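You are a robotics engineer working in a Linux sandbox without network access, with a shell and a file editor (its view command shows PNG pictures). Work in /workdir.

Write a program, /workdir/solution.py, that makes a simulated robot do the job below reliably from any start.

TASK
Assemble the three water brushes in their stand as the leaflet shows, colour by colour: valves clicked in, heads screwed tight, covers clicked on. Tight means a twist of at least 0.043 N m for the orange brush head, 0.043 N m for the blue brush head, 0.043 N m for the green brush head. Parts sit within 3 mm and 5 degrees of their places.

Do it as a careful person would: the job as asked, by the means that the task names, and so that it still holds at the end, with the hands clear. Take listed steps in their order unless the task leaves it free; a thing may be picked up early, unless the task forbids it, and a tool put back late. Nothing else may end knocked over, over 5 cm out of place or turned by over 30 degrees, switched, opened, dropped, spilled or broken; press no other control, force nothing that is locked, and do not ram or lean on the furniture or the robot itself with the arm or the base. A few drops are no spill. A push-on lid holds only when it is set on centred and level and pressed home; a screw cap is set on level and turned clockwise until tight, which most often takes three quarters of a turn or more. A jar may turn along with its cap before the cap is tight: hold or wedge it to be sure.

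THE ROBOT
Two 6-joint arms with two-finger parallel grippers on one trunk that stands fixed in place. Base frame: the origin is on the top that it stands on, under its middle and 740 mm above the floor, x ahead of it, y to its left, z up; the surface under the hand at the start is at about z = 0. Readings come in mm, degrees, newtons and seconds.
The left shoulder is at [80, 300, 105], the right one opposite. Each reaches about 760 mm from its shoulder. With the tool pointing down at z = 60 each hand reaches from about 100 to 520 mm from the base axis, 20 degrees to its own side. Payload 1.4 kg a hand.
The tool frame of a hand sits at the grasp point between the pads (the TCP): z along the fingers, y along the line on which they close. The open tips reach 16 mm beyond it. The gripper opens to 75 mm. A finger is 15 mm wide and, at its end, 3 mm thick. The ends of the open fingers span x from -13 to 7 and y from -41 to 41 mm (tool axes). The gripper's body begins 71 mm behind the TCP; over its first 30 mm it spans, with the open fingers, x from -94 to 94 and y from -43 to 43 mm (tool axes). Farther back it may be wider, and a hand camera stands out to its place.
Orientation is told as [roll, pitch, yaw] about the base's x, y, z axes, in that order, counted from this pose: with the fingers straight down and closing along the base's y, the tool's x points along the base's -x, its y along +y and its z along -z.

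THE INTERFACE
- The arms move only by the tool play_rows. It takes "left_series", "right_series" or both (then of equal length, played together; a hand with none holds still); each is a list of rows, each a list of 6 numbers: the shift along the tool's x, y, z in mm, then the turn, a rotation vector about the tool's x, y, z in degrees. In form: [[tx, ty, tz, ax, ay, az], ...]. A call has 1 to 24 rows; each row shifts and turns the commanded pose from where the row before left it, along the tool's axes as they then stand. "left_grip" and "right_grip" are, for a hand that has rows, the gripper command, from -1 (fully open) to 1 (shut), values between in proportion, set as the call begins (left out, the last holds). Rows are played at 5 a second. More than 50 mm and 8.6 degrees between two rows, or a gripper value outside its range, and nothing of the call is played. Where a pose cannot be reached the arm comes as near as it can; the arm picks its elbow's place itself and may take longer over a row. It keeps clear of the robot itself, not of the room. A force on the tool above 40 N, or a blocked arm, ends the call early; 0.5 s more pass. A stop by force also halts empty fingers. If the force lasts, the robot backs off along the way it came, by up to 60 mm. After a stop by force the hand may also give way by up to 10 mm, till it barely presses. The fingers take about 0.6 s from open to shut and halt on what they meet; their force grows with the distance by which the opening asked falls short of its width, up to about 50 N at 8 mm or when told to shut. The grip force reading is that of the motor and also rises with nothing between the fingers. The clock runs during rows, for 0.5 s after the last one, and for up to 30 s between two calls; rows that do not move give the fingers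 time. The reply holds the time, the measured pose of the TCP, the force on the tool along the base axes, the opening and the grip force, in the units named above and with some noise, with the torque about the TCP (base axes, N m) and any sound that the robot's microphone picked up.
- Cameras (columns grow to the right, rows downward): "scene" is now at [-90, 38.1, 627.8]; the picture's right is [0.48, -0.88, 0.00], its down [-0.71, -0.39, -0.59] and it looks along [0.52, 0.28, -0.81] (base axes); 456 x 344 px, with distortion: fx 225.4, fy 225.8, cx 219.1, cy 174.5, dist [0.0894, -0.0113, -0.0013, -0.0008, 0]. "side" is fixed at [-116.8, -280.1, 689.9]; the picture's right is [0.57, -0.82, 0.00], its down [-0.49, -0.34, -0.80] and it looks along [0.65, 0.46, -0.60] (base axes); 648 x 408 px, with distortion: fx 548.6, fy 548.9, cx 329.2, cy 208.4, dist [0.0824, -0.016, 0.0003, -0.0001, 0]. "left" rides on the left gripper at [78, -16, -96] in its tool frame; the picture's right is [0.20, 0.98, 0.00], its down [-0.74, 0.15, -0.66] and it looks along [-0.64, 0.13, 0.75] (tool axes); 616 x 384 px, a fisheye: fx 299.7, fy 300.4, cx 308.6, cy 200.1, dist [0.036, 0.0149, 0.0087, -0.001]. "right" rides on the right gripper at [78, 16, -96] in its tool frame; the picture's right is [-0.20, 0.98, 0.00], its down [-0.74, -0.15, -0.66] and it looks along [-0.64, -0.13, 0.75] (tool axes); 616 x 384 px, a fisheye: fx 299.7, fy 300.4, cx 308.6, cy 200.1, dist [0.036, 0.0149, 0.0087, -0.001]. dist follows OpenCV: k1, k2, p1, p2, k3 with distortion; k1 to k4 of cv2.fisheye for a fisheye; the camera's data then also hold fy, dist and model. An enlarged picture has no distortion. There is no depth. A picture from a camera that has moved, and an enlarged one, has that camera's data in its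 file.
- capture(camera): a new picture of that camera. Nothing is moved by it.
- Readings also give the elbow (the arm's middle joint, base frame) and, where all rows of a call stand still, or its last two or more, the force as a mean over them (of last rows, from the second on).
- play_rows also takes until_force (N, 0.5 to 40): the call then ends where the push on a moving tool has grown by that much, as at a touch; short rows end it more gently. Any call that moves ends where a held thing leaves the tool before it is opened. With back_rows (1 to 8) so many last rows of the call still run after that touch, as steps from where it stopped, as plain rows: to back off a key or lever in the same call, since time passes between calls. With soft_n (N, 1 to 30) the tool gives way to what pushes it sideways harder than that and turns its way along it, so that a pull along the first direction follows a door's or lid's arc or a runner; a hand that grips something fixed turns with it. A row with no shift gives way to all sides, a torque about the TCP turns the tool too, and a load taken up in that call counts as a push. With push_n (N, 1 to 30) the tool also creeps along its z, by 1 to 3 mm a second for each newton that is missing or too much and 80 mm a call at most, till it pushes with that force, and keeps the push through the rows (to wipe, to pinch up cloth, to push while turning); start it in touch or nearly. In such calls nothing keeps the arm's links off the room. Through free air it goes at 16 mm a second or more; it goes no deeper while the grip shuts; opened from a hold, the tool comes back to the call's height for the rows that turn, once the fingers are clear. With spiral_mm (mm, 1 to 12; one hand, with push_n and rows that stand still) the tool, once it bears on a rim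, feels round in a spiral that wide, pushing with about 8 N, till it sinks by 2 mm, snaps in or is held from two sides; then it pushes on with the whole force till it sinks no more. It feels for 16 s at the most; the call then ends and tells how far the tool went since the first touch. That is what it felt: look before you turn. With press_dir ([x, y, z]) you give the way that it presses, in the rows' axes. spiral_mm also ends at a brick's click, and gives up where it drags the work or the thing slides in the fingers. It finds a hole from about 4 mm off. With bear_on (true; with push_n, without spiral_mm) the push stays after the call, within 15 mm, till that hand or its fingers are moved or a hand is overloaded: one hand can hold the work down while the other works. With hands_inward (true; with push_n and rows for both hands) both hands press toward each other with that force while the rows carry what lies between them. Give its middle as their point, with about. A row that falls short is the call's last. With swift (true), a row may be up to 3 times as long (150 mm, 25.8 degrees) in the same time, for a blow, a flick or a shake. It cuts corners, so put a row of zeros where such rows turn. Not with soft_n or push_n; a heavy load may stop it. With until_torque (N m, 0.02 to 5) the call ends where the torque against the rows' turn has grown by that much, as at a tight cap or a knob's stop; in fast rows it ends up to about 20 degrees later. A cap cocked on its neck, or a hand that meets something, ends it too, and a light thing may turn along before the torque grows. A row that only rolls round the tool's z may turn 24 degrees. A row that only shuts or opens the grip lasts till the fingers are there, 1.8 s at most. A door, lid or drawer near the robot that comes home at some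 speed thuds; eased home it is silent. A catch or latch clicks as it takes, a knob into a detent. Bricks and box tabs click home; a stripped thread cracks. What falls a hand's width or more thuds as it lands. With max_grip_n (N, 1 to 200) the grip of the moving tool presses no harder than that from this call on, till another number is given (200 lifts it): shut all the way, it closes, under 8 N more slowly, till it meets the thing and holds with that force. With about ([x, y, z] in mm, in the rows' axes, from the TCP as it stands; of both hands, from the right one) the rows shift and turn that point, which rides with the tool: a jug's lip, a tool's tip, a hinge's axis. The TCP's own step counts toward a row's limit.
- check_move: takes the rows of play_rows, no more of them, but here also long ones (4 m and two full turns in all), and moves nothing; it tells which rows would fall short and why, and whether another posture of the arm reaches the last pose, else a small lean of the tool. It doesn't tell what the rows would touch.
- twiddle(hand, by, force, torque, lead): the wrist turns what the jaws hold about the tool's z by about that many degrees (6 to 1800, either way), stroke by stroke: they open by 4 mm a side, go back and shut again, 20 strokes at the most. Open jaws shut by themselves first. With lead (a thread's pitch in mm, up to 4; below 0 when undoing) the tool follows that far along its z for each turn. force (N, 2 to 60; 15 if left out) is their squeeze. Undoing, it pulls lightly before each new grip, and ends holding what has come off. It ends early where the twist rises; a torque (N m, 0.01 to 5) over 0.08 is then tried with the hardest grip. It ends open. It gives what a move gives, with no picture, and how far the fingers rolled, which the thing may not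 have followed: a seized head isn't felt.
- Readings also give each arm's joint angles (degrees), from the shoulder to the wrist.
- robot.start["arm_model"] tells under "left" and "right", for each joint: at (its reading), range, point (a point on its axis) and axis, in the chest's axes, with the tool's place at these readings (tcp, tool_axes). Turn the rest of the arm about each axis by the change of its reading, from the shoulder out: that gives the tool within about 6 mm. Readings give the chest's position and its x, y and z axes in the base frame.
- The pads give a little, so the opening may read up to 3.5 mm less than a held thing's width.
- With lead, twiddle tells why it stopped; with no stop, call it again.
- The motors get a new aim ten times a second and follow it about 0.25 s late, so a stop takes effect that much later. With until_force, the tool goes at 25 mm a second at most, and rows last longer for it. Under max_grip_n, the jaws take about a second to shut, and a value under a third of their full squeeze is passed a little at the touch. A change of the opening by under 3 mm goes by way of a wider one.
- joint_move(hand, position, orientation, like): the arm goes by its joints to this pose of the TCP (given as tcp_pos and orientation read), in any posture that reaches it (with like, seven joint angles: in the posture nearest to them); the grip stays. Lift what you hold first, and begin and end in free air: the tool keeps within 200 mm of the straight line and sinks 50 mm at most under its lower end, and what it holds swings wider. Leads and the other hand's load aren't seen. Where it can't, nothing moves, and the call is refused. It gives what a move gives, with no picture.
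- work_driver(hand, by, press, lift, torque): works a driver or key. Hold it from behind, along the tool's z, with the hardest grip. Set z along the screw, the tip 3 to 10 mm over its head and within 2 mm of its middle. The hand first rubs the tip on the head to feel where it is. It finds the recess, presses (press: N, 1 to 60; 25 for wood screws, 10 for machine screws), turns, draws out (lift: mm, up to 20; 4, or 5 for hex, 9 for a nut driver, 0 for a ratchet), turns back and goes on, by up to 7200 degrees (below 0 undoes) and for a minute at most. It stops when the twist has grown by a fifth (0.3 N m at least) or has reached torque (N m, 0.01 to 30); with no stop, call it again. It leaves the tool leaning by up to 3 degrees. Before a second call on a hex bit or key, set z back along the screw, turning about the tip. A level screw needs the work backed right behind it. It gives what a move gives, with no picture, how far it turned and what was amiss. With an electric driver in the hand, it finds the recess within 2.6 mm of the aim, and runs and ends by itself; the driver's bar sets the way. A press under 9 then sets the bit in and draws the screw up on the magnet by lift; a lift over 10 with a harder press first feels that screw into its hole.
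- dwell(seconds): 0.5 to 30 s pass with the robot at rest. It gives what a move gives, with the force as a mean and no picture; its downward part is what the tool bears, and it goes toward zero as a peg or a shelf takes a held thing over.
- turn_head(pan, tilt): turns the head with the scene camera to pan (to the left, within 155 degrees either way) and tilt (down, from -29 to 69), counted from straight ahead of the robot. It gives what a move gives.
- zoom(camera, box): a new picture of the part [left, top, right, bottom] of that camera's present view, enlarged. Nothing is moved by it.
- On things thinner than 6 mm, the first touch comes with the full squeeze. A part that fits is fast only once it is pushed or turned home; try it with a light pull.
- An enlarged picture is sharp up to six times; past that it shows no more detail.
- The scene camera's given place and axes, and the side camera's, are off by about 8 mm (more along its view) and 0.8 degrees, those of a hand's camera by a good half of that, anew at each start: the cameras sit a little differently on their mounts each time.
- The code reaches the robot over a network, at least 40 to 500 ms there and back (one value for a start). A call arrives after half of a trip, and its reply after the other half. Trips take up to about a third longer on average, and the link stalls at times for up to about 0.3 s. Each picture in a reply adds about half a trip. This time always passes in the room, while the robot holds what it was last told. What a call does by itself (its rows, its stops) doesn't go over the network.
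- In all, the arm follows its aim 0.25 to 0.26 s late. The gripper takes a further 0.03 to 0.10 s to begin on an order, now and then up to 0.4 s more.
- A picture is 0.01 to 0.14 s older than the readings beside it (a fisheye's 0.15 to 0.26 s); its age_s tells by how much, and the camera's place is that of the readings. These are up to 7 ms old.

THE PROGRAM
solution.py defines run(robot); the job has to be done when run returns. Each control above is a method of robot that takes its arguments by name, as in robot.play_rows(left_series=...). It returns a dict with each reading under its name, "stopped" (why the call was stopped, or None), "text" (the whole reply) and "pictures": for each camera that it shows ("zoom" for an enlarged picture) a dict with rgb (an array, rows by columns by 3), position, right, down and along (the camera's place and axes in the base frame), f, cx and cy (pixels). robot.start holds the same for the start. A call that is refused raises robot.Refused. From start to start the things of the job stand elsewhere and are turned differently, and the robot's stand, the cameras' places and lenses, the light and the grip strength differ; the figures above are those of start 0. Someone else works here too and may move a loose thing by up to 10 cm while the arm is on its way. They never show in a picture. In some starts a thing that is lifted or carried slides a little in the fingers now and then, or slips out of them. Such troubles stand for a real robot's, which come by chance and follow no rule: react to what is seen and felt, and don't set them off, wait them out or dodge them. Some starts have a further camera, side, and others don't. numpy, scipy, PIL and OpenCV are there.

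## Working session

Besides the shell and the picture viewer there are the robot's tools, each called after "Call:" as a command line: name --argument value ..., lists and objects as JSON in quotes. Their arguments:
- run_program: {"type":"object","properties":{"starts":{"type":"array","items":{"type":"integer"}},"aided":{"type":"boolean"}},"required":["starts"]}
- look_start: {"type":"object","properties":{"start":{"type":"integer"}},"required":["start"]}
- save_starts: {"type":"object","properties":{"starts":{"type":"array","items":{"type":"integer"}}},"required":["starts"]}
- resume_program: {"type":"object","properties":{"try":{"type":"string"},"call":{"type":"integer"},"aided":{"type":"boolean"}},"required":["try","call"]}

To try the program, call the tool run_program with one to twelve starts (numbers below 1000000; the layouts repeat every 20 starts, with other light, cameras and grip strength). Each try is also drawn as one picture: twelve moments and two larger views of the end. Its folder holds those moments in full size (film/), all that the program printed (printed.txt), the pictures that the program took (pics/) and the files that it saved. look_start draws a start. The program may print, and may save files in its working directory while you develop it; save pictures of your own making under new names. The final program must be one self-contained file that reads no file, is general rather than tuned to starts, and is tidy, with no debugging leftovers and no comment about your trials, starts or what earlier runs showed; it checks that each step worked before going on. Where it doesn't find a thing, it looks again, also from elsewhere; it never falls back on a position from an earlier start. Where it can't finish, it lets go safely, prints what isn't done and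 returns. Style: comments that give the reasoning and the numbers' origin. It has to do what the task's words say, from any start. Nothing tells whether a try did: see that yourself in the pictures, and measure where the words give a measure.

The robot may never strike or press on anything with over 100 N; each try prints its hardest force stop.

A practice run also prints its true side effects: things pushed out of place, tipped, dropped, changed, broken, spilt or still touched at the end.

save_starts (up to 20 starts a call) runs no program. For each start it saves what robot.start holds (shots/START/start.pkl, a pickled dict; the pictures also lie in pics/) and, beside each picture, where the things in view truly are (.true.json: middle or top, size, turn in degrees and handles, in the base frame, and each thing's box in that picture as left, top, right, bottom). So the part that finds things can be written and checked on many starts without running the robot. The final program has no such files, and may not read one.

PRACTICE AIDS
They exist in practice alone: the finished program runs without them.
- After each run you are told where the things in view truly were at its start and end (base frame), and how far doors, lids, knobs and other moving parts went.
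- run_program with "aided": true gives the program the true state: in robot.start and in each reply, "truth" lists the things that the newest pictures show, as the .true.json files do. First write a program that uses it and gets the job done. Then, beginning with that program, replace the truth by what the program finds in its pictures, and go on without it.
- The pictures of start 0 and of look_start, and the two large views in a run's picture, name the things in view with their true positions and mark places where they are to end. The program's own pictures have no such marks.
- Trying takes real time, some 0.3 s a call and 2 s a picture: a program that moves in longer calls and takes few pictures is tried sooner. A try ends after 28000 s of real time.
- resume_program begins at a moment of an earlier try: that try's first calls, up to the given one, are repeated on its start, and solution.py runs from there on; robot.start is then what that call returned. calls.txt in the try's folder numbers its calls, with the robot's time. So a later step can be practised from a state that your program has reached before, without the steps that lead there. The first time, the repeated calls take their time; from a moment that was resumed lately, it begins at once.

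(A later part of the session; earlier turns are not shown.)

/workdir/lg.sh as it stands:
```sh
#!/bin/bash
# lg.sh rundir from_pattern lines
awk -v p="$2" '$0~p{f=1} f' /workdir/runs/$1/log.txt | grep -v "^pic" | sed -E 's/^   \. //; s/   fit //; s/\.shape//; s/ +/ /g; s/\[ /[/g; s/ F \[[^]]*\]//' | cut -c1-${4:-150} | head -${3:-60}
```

View /workdir/v/a.png

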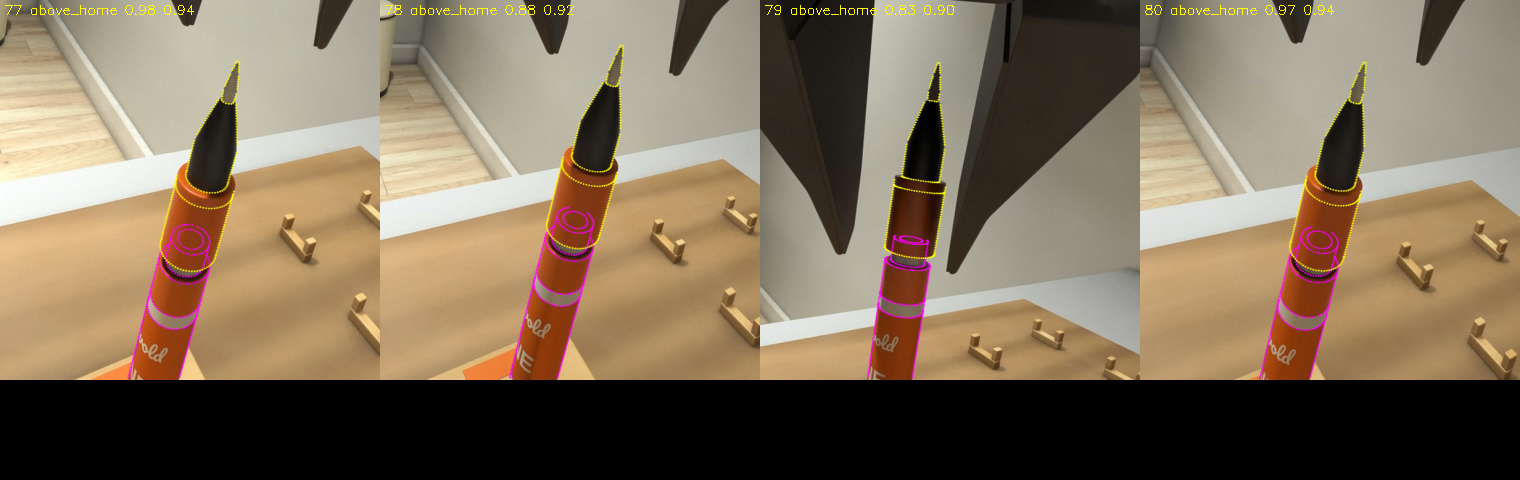

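```bash
cd /workdir && ./lg.sh 051_start5 "CHECKPOINT orange_cover" 150 190
```

```text
CHECKPOINT orange_cover 587 t 1522.4 cpu 80 real 1795
>> pick orange cover
>> picking orange cover 
<< picking [-7.03 50. 0. 0. ]
588 1523.8 [418.4 175.2 145.9] lead [-2. 1. 8.] g 30.2 
PRINT orange cover: there is no clear way for the arm
>> recover orange cover 
589 1526.7 [419.4 174.4 138.7] lead [-1. 1. 7.] g 30.2 
590 1527.7 [419.4 174.4 138.7] lead [-1. 1. 7.] g 30.2 
591 1530.0 [425.6 171.1 171.6] lead [-2. 2. 13.] g 30.2 
>> pick orange cover
>> picking orange cover 
<< picking [-7.03 50. 0. 0. ]
592 1531.4 [425.7 171. 171.7] lead [-2. 2. 13.] g 30.2 
593 1537.5 [237. 170. 153.7] lead [-0. 0. 5.] g 30.2 
594 1540.0 [194.7 191.8 81.7] lead [1. -0. 2.] g 30.2 
loose COVER 0.92 at [205.4 190.2 4.7] axis [0.01 0.01 1. ] moved [-0.2 0.2 -0.1]
>> picking orange cover
<< picking [-7.03 50. 0. 0. ]
596 1544.9 [194. 191. 44.8] lead [2. 1. 2.] g 30.2 
597 1548.7 [195.6 191.3 46. ] lead [2. 1. 2.] g 30.2 
loose COVER 0.90 at [205.1 190.8 5.2] axis [-0. 0.01 1. ] moved [-0.4 0.6 0.5]
599 1552.5 [195.1 191.3 41.4] lead [2. 1. -4.] g 30.2 
600 1556.2 [195.9 192.9 42. ] lead [1. 0. -10.] g 30.2 
601 1559.8 [195.8 192.2 42.2] lead [1. 1. -13.] g 30.2 
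602 1563.7 [196.6 192.3 41.7] lead [-0. 0. -15.] g 30.2 
loose COVER 0.93 at [204.8 190.6 5.4] axis [-0. 0.01 1. ] moved [-0.2 -0.1 0.2]
604 1568.0 [195.2 192. 42. ] lead [-0. 0. -15.] g 30.2 
605 1571.8 [194.4 192.7 41.2] lead [0. -0. -14.] g 30.2 
606 1575.7 [195.2 192. 41.9] lead [-0. 0. -15.] g 30.2 
607 1579.5 [195.8 190.7 41.9] lead [-1. 1. -15.] g 30.2 
loose COVER 0.92 at [204.7 190.8 4.9] axis [-0. 0.01 1. ] moved [-0.1 0.2 -0.5]
609 1583.8 [194. 191.9 41.9] lead [0. 1. -15.] g 30.2 
610 1587.7 [195. 192.7 42. ] lead [0. 0. -15.] g 30.2 
611 1591.5 [194.6 191.9 42.9] lead [0. 1. -16.] g 30.2 
612 1595.3 [195.2 192.4 42.3] lead [-0. 1. -16.] g 30.2 
613 1596.6 [195.3 192.4 42.5] lead [-0. 1. -16.] g 15.8 
614 1598.5 [196.5 192.3 87.1] lead [-1. 1. -14.] g 15.8 
held COVER 0.94 at [205.8 191.2 49.8] axis [-0. -0.01 1. ] moved [0.4 0.5 0.8]
 hold [16.1 0.4 34.5] ang -39.8 
>> set_on orange cover
616 1604.4 [430.5 137. 225.7] lead [-5. 1. -9.] g 15.8 
617 1607.1 [545.8 184.3 224.2] lead [-5. 2. -7.] g 15.8 
>> miss 
held COVER 0.91 at [554.3 180.1 186.6] axis [0.08 -0.03 1. ] moved [-0.2 -0.3 -0.6]
 hold [16.5 0.1 35. ] ang -44.6 SLIP 0.7 mm 4.9 deg
base HEADS['orange'] 0.98 at [552.6 181.5 107.2] axis [-0. 0. 1.] moved [3.2 -0.1 -1.7]
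<< miss [1.71 -1.56 18.97]
619 1611.2 [547.7 186.5 203.6] lead [-7. 1. -5.] g 15.8 
620 1615.2 [539.3 187.5 205.7] lead [-5. 0. -4.] g 15.8 
>> miss 1.5
held COVER 0.85 at [549.9 182.1 168.7] axis [0.01 -0. 1. ] moved [0.3 0. 0. ]
 hold [16.3 0.2 35.1] ang -44.6 
base HEADS['orange'] 0.96 at [551.6 179.1 107.1] axis [0.01 0. 1. ] moved [-1. -2.5 -0.1]
<< miss [-2.1 2.83 1.19]
622 1619.5 [539.2 183.4 206.9] lead [-4. 1. -4.] g 15.8 
623 1623.4 [540.7 185.4 205.8] lead [-5. 0. -2.] g 15.8 
>> miss 1.5
held COVER 0.77 at [552.3 181. 168.8] axis [0.01 -0.01 1. ] moved [0.3 0.4 -0.1]
held COVER 0.79 at [552.4 181. 168.7] axis [0.02 -0.02 1. ] moved [0.4 0.4 -0.1]
held COVER 0.81 at [552.3 181. 168.8] axis [0. -0.01 1. ] moved [-4.9 2.7 -1.8]
held COVER 0.80 at [552.3 181. 168.5] axis [0.05 -0.03 1. ] moved [5.7 -1.9 0.3]
held COVER 0.84 at [559.4 178.7 167.5] axis [-0.22 0.07 0.97] moved [-2.5 2.4 -6.1]
held COVER 0.65 at [550.5 181.7 168.1] axis [0.15 -0.07 0.99] moved [9.4 -3.6 -0.7]
held COVER 0.55 at [563.8 177.1 180.7] axis [-0.51 0.19 0.84] moved [-2.9 2.8 2.3]
held COVER 0.50 at [539. 185.7 169.8] axis [0.43 -0.17 0.88] moved [3.9 -2.3 -1.3]
 hold [11.8 1.4 41.3] ang -31.3 SLIP 7.8 mm 13.4 deg
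base HEADS['orange'] 0.96 at [552.1 180.6 106.9] axis [0.01 0. 1. ] moved [0.1 1.3 -0.3]
<< miss [6.71 -1.96 0.28]
625 1628.1 [540.8 183.6 211.7] lead [-4. 1. -3.] g 15.8 
626 1629.2 [539.5 184.6 221.9] lead [-2. 1. -12.] g 15.8 left hand out of reach, approached as far as the arm can: row 2 (row 2: the arm can't take that pose from this posture; short by 4.0 
PRINT orange cover: the arm stopped (out of reach)
>> recover orange cover 
627 1630.2 [539.6 184.6 221.9] lead [-0. 0. 0.] g 15.8 
628 1632.5 [532.3 185.4 248.1] lead [-2. 1. 8.] g 15.8 
>> set_on orange cover
PRINT orange cover: held like this, it can't be brought to its place
>> recover orange cover 
629 1633.5 [532.7 185.6 246.9] lead [-1. -0. 1.] g 15.8 
630 1635.8 [522.6 187.3 274.8] lead [-1. 1. 6.] g 15.8 
>> put_back orange cover
631 1641.4 [347. 135.7 242.9] lead [0. -0. 1.] g 15.8 
632 1646.7 [191.9 192.9 65. ] lead [1. -1. -3.] g 15.8 
633 1650.2 [191.5 192.7 53.2] lead [2. -0. -5.] g 15.8 
634 1653.8 [193.9 192.7 52.9] lead [1. -1. -10.] g 15.8 
635 1657.5 [193.4 192.7 51.6] lead [1. -1. -12.] g 15.8 
636 1659.2 [192.8 192.9 52.1] lead [2. -1. -12.] g 30.7 
637 1661.1 [192.3 191.6 83.2] lead [2. 1. -0.] g 30.7 
>> pick orange cover
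>> picking orange cover 
<< picking [-6.94 50. 0. 0. ]
638 1662.5 [192.3 191.5 83.2] lead [2. 1. -0.] g 30.7 
639 1664.7 [194.5 192.5 76.2] lead [1. -1. -2.] g 30.7 
loose COVER 0.24 at [199.2 190.9 3.3] axis [-0. 0. 1.] moved [-5.6 -0.2 -1.5]
PRINT orange cover: it is not seen where it was
>> recover orange cover 
641 1666.1 [193.3 193.5 68.2] lead [2. -2. -1.] g 30.7 
642 1667.2 [193.5 193.7 68.4] lead [2. -2. -1.] g 30.7 
643 1669.4 [193.6 192.9 115.4] lead [1. 0. -0.] g 30.7 
644 1670.7 [193.8 192.7 116.2] lead [1. 1. -1.] g 75.0 
>> look_again 
645 1676.9 [355.6 186.2 234.2] lead [1. 2. 1.] g 75.0 
646 1679.2 [433.1 273.7 249.2] lead [1. 3. 1.] g 75.0 
648 1680.8 [428.5 274.8 247.3] lead [-2. 1. 3.] g 75.0 
650 1683.7 [310.1 235. 208.9] lead [-1. 1. -2.] g 75.0 
652 1690.3 [351.6 245.2 226.2] lead [1. 1. -1.] g 75.0 
653 1695.8 [450.3 283.5 223.7] lead [1. 0. -0.] g 75.0 
654 1700.9 [562.7 270.8 221.2] lead [-1. 1. 6.] g 75.0 
656 1705.8 [386.1 203.2 249.2] lead [-1. 1. 1.] g 75.0 
658 1710.4 [550.2 334.4 228.4] lead [1. 1. -1.] g 75.0 
find_stand STAND 0.78 at [487. 216. 34.6] axis [0. -0.03 1. ] moved [-2.6 -14.8 -8.3]
find_stand STAND 0.66 at [429.3 216.8 36. ] axis [0.02 -0.03 1. ] moved [4.7 -14.1 -6.8]
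find_stand STAND 0.57 at [482.5 225.1 45.5] axis [-0.07 0.02 1. ] moved [0.9 -4.6 2.6]
find_stand STAND 0.51 at [417.4 207.6 34.9] axis [-0.09 -0.01 1. ] moved [-2.1 -3.2 -8. ]
find_stand STAND 0.78 at [486.9 215.1 33.2] axis [0.01 -0.03 1. ] moved [-0.4 4.1 -9.7]
find_stand STAND 0.66 at [443.3 207.8 21.9] axis [-0.01 -0.06 1. ] moved [20.9 -3.1 -20.9]
find_stand STAND 0.69 at [442.1 206.8 20.6] axis [-0.02 -0.06 1. ] moved [17.6 6.9 -22.2]
find_stand STAND 0.77 at [487.5 207.8 21.7] axis [-0.01 -0.06 1. ] moved [-2. 7.9 -21.1]
find_stand STAND 0.52 at [426.3 191.3 32. ] axis [0.02 -0.01 1. ] moved [-2.1 10.2 -10.9]
find_stand STAND 0.52 at [484.3 198.3 41.7] axis [-0.04 0.03 1. ] moved [-6.4 -1.7 -1.1]
find_stand STAND 0.72 at [421.6 183.5 44.1] axis [0.01 -0.01 1. ] moved [-0.8 3.6 1.3]
find_stand STAND 0.96 at [486.7 183. 43.6] axis [-0. -0. 1.] moved [-0.7 3. 0.8]
660 1718.0 [470.4 318.8 222. ] lead [-0. 0. 2.] g 75.0 
661 1723.4 [428.7 272.9 232.6] lead [-1. 0. 2.] g 75.0 
662 1728.7 [428.4 275.6 250.4] lead [-1. 1. 1.] g 75.0 
recognise COVER 0.83 at [202.4 129.6 2.3] axis [0. -0. 1.] moved [2.3 1. -1.3]
665 1733.0 [309.5 236.8 209.1] lead [-1. -1. -2.] g 75.0 
recognise COVER 0.86 at [203.3 250.7 3.5] axis [0. -0. 1.] moved [9.8 -1.6 -0.2]
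668 1740.6 [351. 247.2 225.1] lead [2. 1. 0.] g 75.0 
669 1746.2 [450.9 284.1 225.3] lead [1. 0. -1.] g 75.0 
670 1751.3 [562. 270.8 224.1] lead [-0. 0. 4.] g 75.0 
672 1756.1 [385.4 204.3 249.4] lead [-1. 0. 2.] g 75.0 
674 1760.8 [548.5 335.5 227.8] lead [3. -0. 0.] g 75.0 
676 1764.8 [394.8 203.8 227.6] lead [-1. -2. 1.] g 75.0 
recognise HEADS['orange'] 0.71 at [148.8 192.8 10.9] axis [1. -0.08 -0. ] moved [-10.2 0. -3.9]
recognise COVER 0.83 at [151.7 196.2 17.5] axis [1. -0.06 0.06] moved [4.6 3.3 2.4]
recognise COVER 0.86 at [199.3 193. 19.3] axis [-1. 0.08 -0.02] moved [4.2 0.2 4.2]
>> pick orange cover
>> picking orange cover 
<< picking [0. 70. 180. -30.]
679 1772.0 [394.2 203. 227.7] lead [-1. -1. 1.] g 31.3 
680 1777.8 [169. 185.7 79. ] lead [1. 1. -1.] g 31.3 
681 1778.8 [168.9 190.9 62.3] lead [1. -2. -3.] g 31.3 
loose COVER 0.77 at [193.4 190.9 16.4] axis [-1. 0.09 -0. ] moved [-5.9 -2.1 -2.8]
>> picking orange cover
<< picking [0. 72. 180. -30.]
683 1788.0 [162.9 179.4 33.3] lead [1. 2. -6.] g 31.3 
684 1791.9 [162. 184. 33.2] lead [2. 0. -4.] g 31.3 
685 1795.8 [162.8 183.2 35.2] lead [2. 0. -4.] g 31.3 
loose COVER 0.85 at [193.2 191.7 14.9] axis [-1. 0.07 0.03] moved [-0.2 0.8 -1.6]
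```

```bash
cd /workdir && ./lg.sh 051_start0 "CHECKPOINT green_head" 12 150; ./lg.sh 051_start0 "CHECKPOINT orange_cover" 12 150; grep -B12 "PRINT green cover" runs/051_start7/log.txt | cut -c1-130;  grep -B8 "PRINT green head" runs/051_start0/log.txt | cut -c1-130; grep -B8 "PRINT orange cover" runs/051_start0/log.txt | cut -c1-130
```

```text
CHECKPOINT green_head 451 t 1165.1 cpu 65 real 1454
>> pick green head
>> picking green head 
<< picking [-29.44 60. 0. 0. ]
452 1166.4 [476.5 174.9 141.7] lead [-0. 1. 11.] g 30.4 
PRINT green head: there is no clear way for the arm
>> recover green head 
453 1169.2 [476.8 173.2 131.2] lead [-0. 2. 11.] g 30.4 
454 1170.3 [476.8 173.2 131.2] lead [-0. 2. 11.] g 30.4 
455 1172.6 [482.7 169.3 162.9] lead [-1. 2. 17.] g 30.4 
>> pick green head
>> picking green head 
CHECKPOINT orange_cover 580 t 1533.5 cpu 78 real 1819
>> pick orange cover
>> picking orange cover 
<< picking [-8.02 50. 0. 0. ]
581 1535.0 [414.1 178. 151.6] lead [-1. 1. 4.] g 30.4 
PRINT orange cover: there is no clear way for the arm
>> recover orange cover 
582 1537.7 [414.3 177.7 148. ] lead [-0. 0. 4.] g 30.4 
583 1538.8 [414.4 177.7 148. ] lead [-0. 0. 4.] g 30.4 
584 1541.1 [419.9 175.5 183.8] lead [-1. 0. 9.] g 30.4 
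>> pick orange cover
>> picking orange cover 
CHECKPOINT green_cover 689 t 1931.3 cpu 92 real 2263
>> pick green cover
>> picking green cover 
<< picking [-90.67  60.     0.     0.  ]
   . 690 1933.9  [468.3 188.5 192.9] lead [-1.  1.  5.] F [-1.1, 0.0, -0.9] g 30.8 
   . 691 1939.9  [247.  262.4 149.9] lead [-1.  1.  3.] F [0.0, -1.7, 0.1] g 30.8 
   . 692 1942.4  [188.2 258.5  91.3] lead [-0.  0.  1.] F [-0.1, -0.3, -0.3] g 30.8 
pic 140 loose
   fit loose COVER.shape 0.81 at [194.  249.    5.8] axis [ 0. -0.  1.] moved [ 4.3 -2.2  1.3]
>> picking green cover
<< picking [19.14 60.    0.    0.  ]
   . 694 1944.6  [188.1 258.5  91.3] lead [-0.  0.  1.] F [1.8, 0.3, 0.8] g 30.8 
PRINT green cover: there is no clear way for the arm
   . 449 1162.2  [476.4 176.4 128.4] lead [-1. -1.  9.] F [0.8, -0.9, 0.3] g 15.2 
   . 450 1163.5  [476.1 175.9 128. ] lead [-1. -0.  9.] F [-2.2, 0.8, 0.0] g 30.4 
   . 451 1165.1  [476.4 174.9 141.7] lead [-0.  1. 11.] F [-1.7, 0.9, -1.0] g 30.4 
CHECKPOINT green_head 451 t 1165.1 cpu 65 real 1454
>> pick green head
>> picking green head 
<< picking [-29.44  60.     0.     0.  ]
   . 452 1166.4  [476.5 174.9 141.7] lead [-0.  1. 11.] F [0.0, 0.6, 0.3] g 30.4 
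PRINT green head: there is no clear way for the arm
   . 578 1530.7  [413.5 179.1 131.3] lead [-0. -0.  2.] F [-1.7, 0.7, 0.5] g 15.6 
   . 579 1532.0  [413.4 178.8 131.3] lead [-0. -0.  2.] F [-0.3, 0.0, 0.4] g 30.4 
   . 580 1533.5  [414.2 178.5 151.5] lead [-1.  0.  4.] F [-2.3, 0.2, -1.4] g 30.4 
CHECKPOINT orange_cover 580 t 1533.5 cpu 78 real 1819
>> pick orange cover
>> picking orange cover 
<< picking [-8.02 50.    0.    0.  ]
   . 581 1535.0  [414.1 178.  151.6] lead [-1.  1.  4.] F [0.7, -0.4, -0.1] g 30.4 
PRINT orange cover: there is no clear way for the arm
```

```bash
cd /workdir && ls; grep -l "REL" runs/*/log.txt runs/*/printed.txt 2>/dev/null; grep -l until_torque runs/*/solution.py | tr '\n' ' '; grep -l joint_move runs/*/solution.py | tr '\n' ' '
```

```text
dev.py
dims.py
e1.py
e2.py
grid.py
kin.py
kinpart.py
kinstudy.pkl
layouts.txt
lg.sh
lib0.py
lim.py
mk.sh
mont.py
pics
pl.py
poses.py
res.sh
runs
shots
solution.py
src
src_old
start0
study.py
study2.py
study3.py
study4.py
study5.py
t1.py
t10.py
t11.py
t12.py
t13.py
t14.py
t15.py
t16.py
t17.py
t18.py
t19.py
t2.py
t20.py
t21.py
t22.py
t23.py
t24.py
t3.py
t4.py
t5.py
t6.py
t7.py
t8.py
t9.py
v
x1.py
x10.py
x11.py
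x12.py
x13.py
x2.py
x3.py
x4.py
x5.py
x6.py
x7.py
x8.py
x9.py
runs/027_start0/log.txt
runs/028_start0/log.txt
runs/030_start0/log.txt
runs/033_start0/log.txt
runs/039_start0/log.txt
runs/040_start0/log.txt
runs/040_start14/log.txt
runs/040_start16/log.txt
runs/040_start3/log.txt
runs/042_start0/log.txt
runs/043_start0/log.txt
runs/046_start1/log.txt
runs/047_start2/log.txt
runs/047_start3/log.txt
runs/047_start4/log.txt
runs/047_start5/log.txt
runs/047_start6/log.txt
runs/047_start7/log.txt
runs/047_start8/log.txt
runs/047_start9/log.txt
runs/050_start9/log.txt
runs/051_start0/log.txt
runs/051_start1/log.txt
runs/051_start2/log.txt
runs/051_start3/log.txt
runs/051_start5/log.txt
runs/051_start7/log.txt
runs/033_start0/printed.txt
runs/035_start0/solution.py runs/037_start0/solution.py runs/041_start0/solution.py runs/042_start0/solution.py runs/043_start0/solution.py runs/045_start1/solution.py runs/045_start10/solution.py runs/045_start2/solution.py runs/045_start3/solution.py runs/045_start4/solution.py runs/045_start5/solution.py runs/045_start6/solution.py runs/045_start7/solution.py runs/045_start8/solution.py runs/045_start9/solution.py runs/046_start1/solution.py runs/047_start2/solution.py runs/047_start3/solution.py runs/047_start4/solution.py runs/047_start5/solution.py runs/047_start6/solution.py runs/047_start7/solution.py runs/047_start8/solution.py runs/047_start9/solution.py runs/050_start9/solution.py runs/051_start0/solution.py runs/051_start1/solution.py runs/051_start2/solution.py runs/051_start3/solution.py runs/051_start5/solution.py runs/051_start7/solution.py runs/003_start0/solution.py runs/004_start0/solution.py runs/005_start0/solution.py runs/006_start0/solution.py runs/007_start0/solution.py runs/008_start0/solution.py runs/009_start0/solution.py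 runs/009_start1/solution.py runs/009_start16/solution.py runs/009_start9/solution.py runs/010_start0/solution.py runs/010_start9/solution.py runs/011_start0/solution.py 
```

```bash
cd /workdir && for r in 033 035 037; do echo "=== $r"; head -c 2500 runs/${r}_start0/printed.txt; done; grep "^REL" runs/04[23]_start0/log.txt | cut -c1-120 | head -50; ls -t x*.py | head -4; cat x13.py | head -60; grep -n "joint_move" runs/00[3-9]*/solution.py | head -5
```

```text
=== 033
Traceback (most recent call last):
  File "solution.py", line 957, in run
    swing(hand,G,foot,a,a-25,[0,0,-3]); P('REL',a-25,rel()); see_both(hand,room,t,hold,b); truth(hand,'blue brush')
    ~~~~~^^^^^^^^^^^^^^^^^^^^^^^^^^^^^
  File "solution.py", line 939, in swing
    return hand.play([pressed(hand,frame(c)@frame([0,0,0],turn([0,0,a]))@frame(-c)@G,foot,np.array(F,float)) for a in np.r_[np.linspace(a0,a1,n+1)[1:],a1]],**o)
                      ~~~~~~~^^^^^^^^^^^^^^^^^^^^^^^^^^^^^^^^^^^^^^^^^^^^^^^^^^^^^^^^^^^^^^^^^^^^^^^^^^^^^^^
  File "solution.py", line 923, in pressed
    arm=hand.arm; q=arm.reach(goal); tool,pts,axes=arm.chain(arm.bent(q))
                                                             ~~~~~~~~^^^
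  File "solution.py", line 121, in bent
    tool, points, axes = self.chain(q)
                         ~~~~~~~~~~^^^
  File "solution.py", line 111, in chain
    for point, axis, by in zip(self.points, self.axes, q - self.zero):
                                                       ~~^~~~~~~~~~~
TypeError: unsupported operand type(s) for -: 'NoneType' and 'float'
=== 035
=== 037
runs/043_start0/log.txt:REL green -94.0 barrel -86.0 0 [9.0, 74.0]
runs/043_start0/log.txt:REL blue -109.0 barrel -79.0 0 [117.0, 179.0]
runs/043_start0/log.txt:REL blue 124.0 barrel -93.0 0 [116.0, 178.0]
runs/043_start0/log.txt:REL blue -4.0 barrel -105.0 0 [116.0, 178.0]
runs/043_start0/log.txt:REL blue -131.0 barrel -117.0 0 [115.0, 177.0]
runs/043_start0/log.txt:REL blue 100.0 barrel -131.0 0 [114.0, 176.0]
runs/043_start0/log.txt:REL blue -27.0 barrel -144.0 0 [114.0, 176.0]
runs/043_start0/log.txt:REL blue -109.0 barrel 158.0 0 [113.0, 175.0]
runs/043_start0/log.txt:REL blue -109.0 barrel 17.0 0 [113.0, 175.0]
runs/043_start0/log.txt:REL green 153.0 barrel -82.0 0 [117.0, 182.0]
runs/043_start0/log.txt:REL green 16.0 barrel -95.0 0 [116.0, 181.0]
runs/043_start0/log.txt:REL green -121.0 barrel -108.0 0 [116.0, 181.0]
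runs/043_start0/log.txt:REL green 102.0 barrel -120.0 0 [115.0, 180.0]
runs/043_start0/log.txt:REL green -34.0 barrel -134.0 0 [114.0, 179.0]
runs/043_start0/log.txt:REL green -171.0 barrel -147.0 0 [113.0, 178.0]
runs/043_start0/log.txt:REL green 154.0 barrel 100.0 0 [113.0, 178.0]
runs/043_start0/log.txt:REL green 153.0 barrel -49.0 0 [113.0, 178.0]
x13.py
x12.py
x11.py
x10.py

import os,re
SEED=int(re.search(r'start(\d+)',os.getcwd())[1]) if re.search(r'start(\d+)',os.getcwd()) else 0
LIMIT=1250; REAL=2400
def rows_of(hand,foot,seq):
    aims=[]
    for goal,f in seq:
        q=hand.angles(goal); aims.append(hand.aim_for(hand.arm.pressing(q,foot,np.array(f,float))))
    hand.play(hand.spaced(aims,45))
def trial(job,thing,heading,strategy):
    hand,kind,top=job.hand,thing.kind,entry(job.room,thing)
    stop,inside,F={BARREL:(0,-3,1.5),VALVE:(70.6,69.5,2.5),HEAD:(74.3,72,2.5)}[kind]
    t0=hand.reply['time_s']
    for hop in range(4):
        hand.arrive(job.standing_at(thing,top+3.5,heading),job.hold[:3,3],(0.6,1.5),2,aside=5)
        miss,foot=job.see_miss(thing,1.5),job.hold[:3,3]
        if np.hypot(*miss[:2])<kind.fit and miss[2]<6: break
    hand.goal,hand.lead=hand.pose,gap(hand.aim,read_pose(hand.reply))
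    goal=job.standing_at(thing,stop-1,heading)
    def state():
        p=place(hand.pose,foot)-job.room.hole(thing.colour); p[2]+=0.3*hand.force
        return p
    hand.press(foot,(goal,0,int((miss[2]+top-stop+1)/1.5)+1),(goal,0,2)); trace=[state()]
    hand.press(foot,(goal,F,3)); trace.append(state())
    b=hand.arm.bearing(job.room.hole(thing.colour)); u=lambda a: turn([0,0,b+a])[:,0]
    centre=place(goal,foot); done=0 if trace[-1][2]<inside else None
    for level in (1,2,3):
        if done is not None: break
        if strategy=='star':
            L=F*0.4+0.7*level
            seq=[(goal,L*s*u(a+20*level)-F*UP) for a in (0,60,120) for s in (.6,1,.6,0,-.6,-1,-.6,0)]
        elif strategy=='circle':
            seq=[(shifted(goal,(1+2*level-2+2*k/21)*u(k*45)),-F*UP) for k in range(22)]+[(goal,-F*UP)]*2
        elif strategy=='cone':
            seq=[(frame(centre,turn(2*level*min(1,(k+1)/3,(23-k)/3)*u(k*36)))@frame(-centre)@goal,-F*UP) for k in range(24)]
        elif strategy=='line':
            seq=[(shifted(goal,(2+2*level)*s*u(a+20*level)),-F*UP) for a in (0,60,120) for s in (.6,1,.6,0,-.6,-1,-.6,0)]
        elif strategy=='force':
            hand.press(foot,(goal,F+2*level,4)); seq=None
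        if seq: rows_of(hand,foot,seq)
        trace.append(state())
        if trace[-1][2]<inside: done=level
    P('TRIAL',kind.name,strategy,done,'hops',hop+1,'miss',miss.round(1),*[t.round(1) for t in trace],'t',round(hand.reply['time_s']-t0))
    hand.press(foot,(job.standing_at(thing,job.foot_height(thing),heading),0,3),(job.standing_at(thing,top+6,heading),0,8))
    return done
def set_on(job,thing):
    hand,kind,top=job.hand,thing.kind,entry(job.room,thing)
    heading=job.planner.placing(thing,job.hold)[1]
    job.travel(job.standing_at(thing,top+20,heading),thing); job.see_miss(thing,3)
    S=['star','circle','cone','line']+(['force'] if kind is VALVE else [])
    for k in range(7): trial(job,thing,heading,S[(k+SEED)%len(S)])
    if kind is HEAD: raise SystemExit('done')
    _press=hand.press
    for k in range(8):
        class In(Exception): pass
        def press(point,*st,**o):
            if len(st)==2 and st[1][2]==8 and job.foot_height(thing)<(-3 if kind is BARREL else 69.5): raise In()
            return _press(point,*st,**o)
        hand.press=press
        try: trial(job,thing,heading,S[(k+SEED+3)%len(S)])
runs/003_start0/solution.py:9:    r=robot.joint_move(hand='left', position=[520,150,260], orientation=[-30,0,-90]); print(r['text'])
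runs/004_start0/solution.py:8:    r=robot.joint_move(hand='left', position=[480,120,190], orientation=[0,-45,-85]); show(r)
runs/005_start0/solution.py:6:    r=robot.joint_move(hand='left', position=[520,80,290], orientation=[0,-65,-75]); show(r)
runs/006_start0/solution.py:6:    r=robot.joint_move(hand='left', position=[400,50,330], orientation=[-90,-59.6,32.6]); show(r)
runs/006_start0/solution.py:8:    r=robot.joint_move(hand='left', position=[400,50,330], orientation=[90,-30.4,-147.4]); show(r)
```

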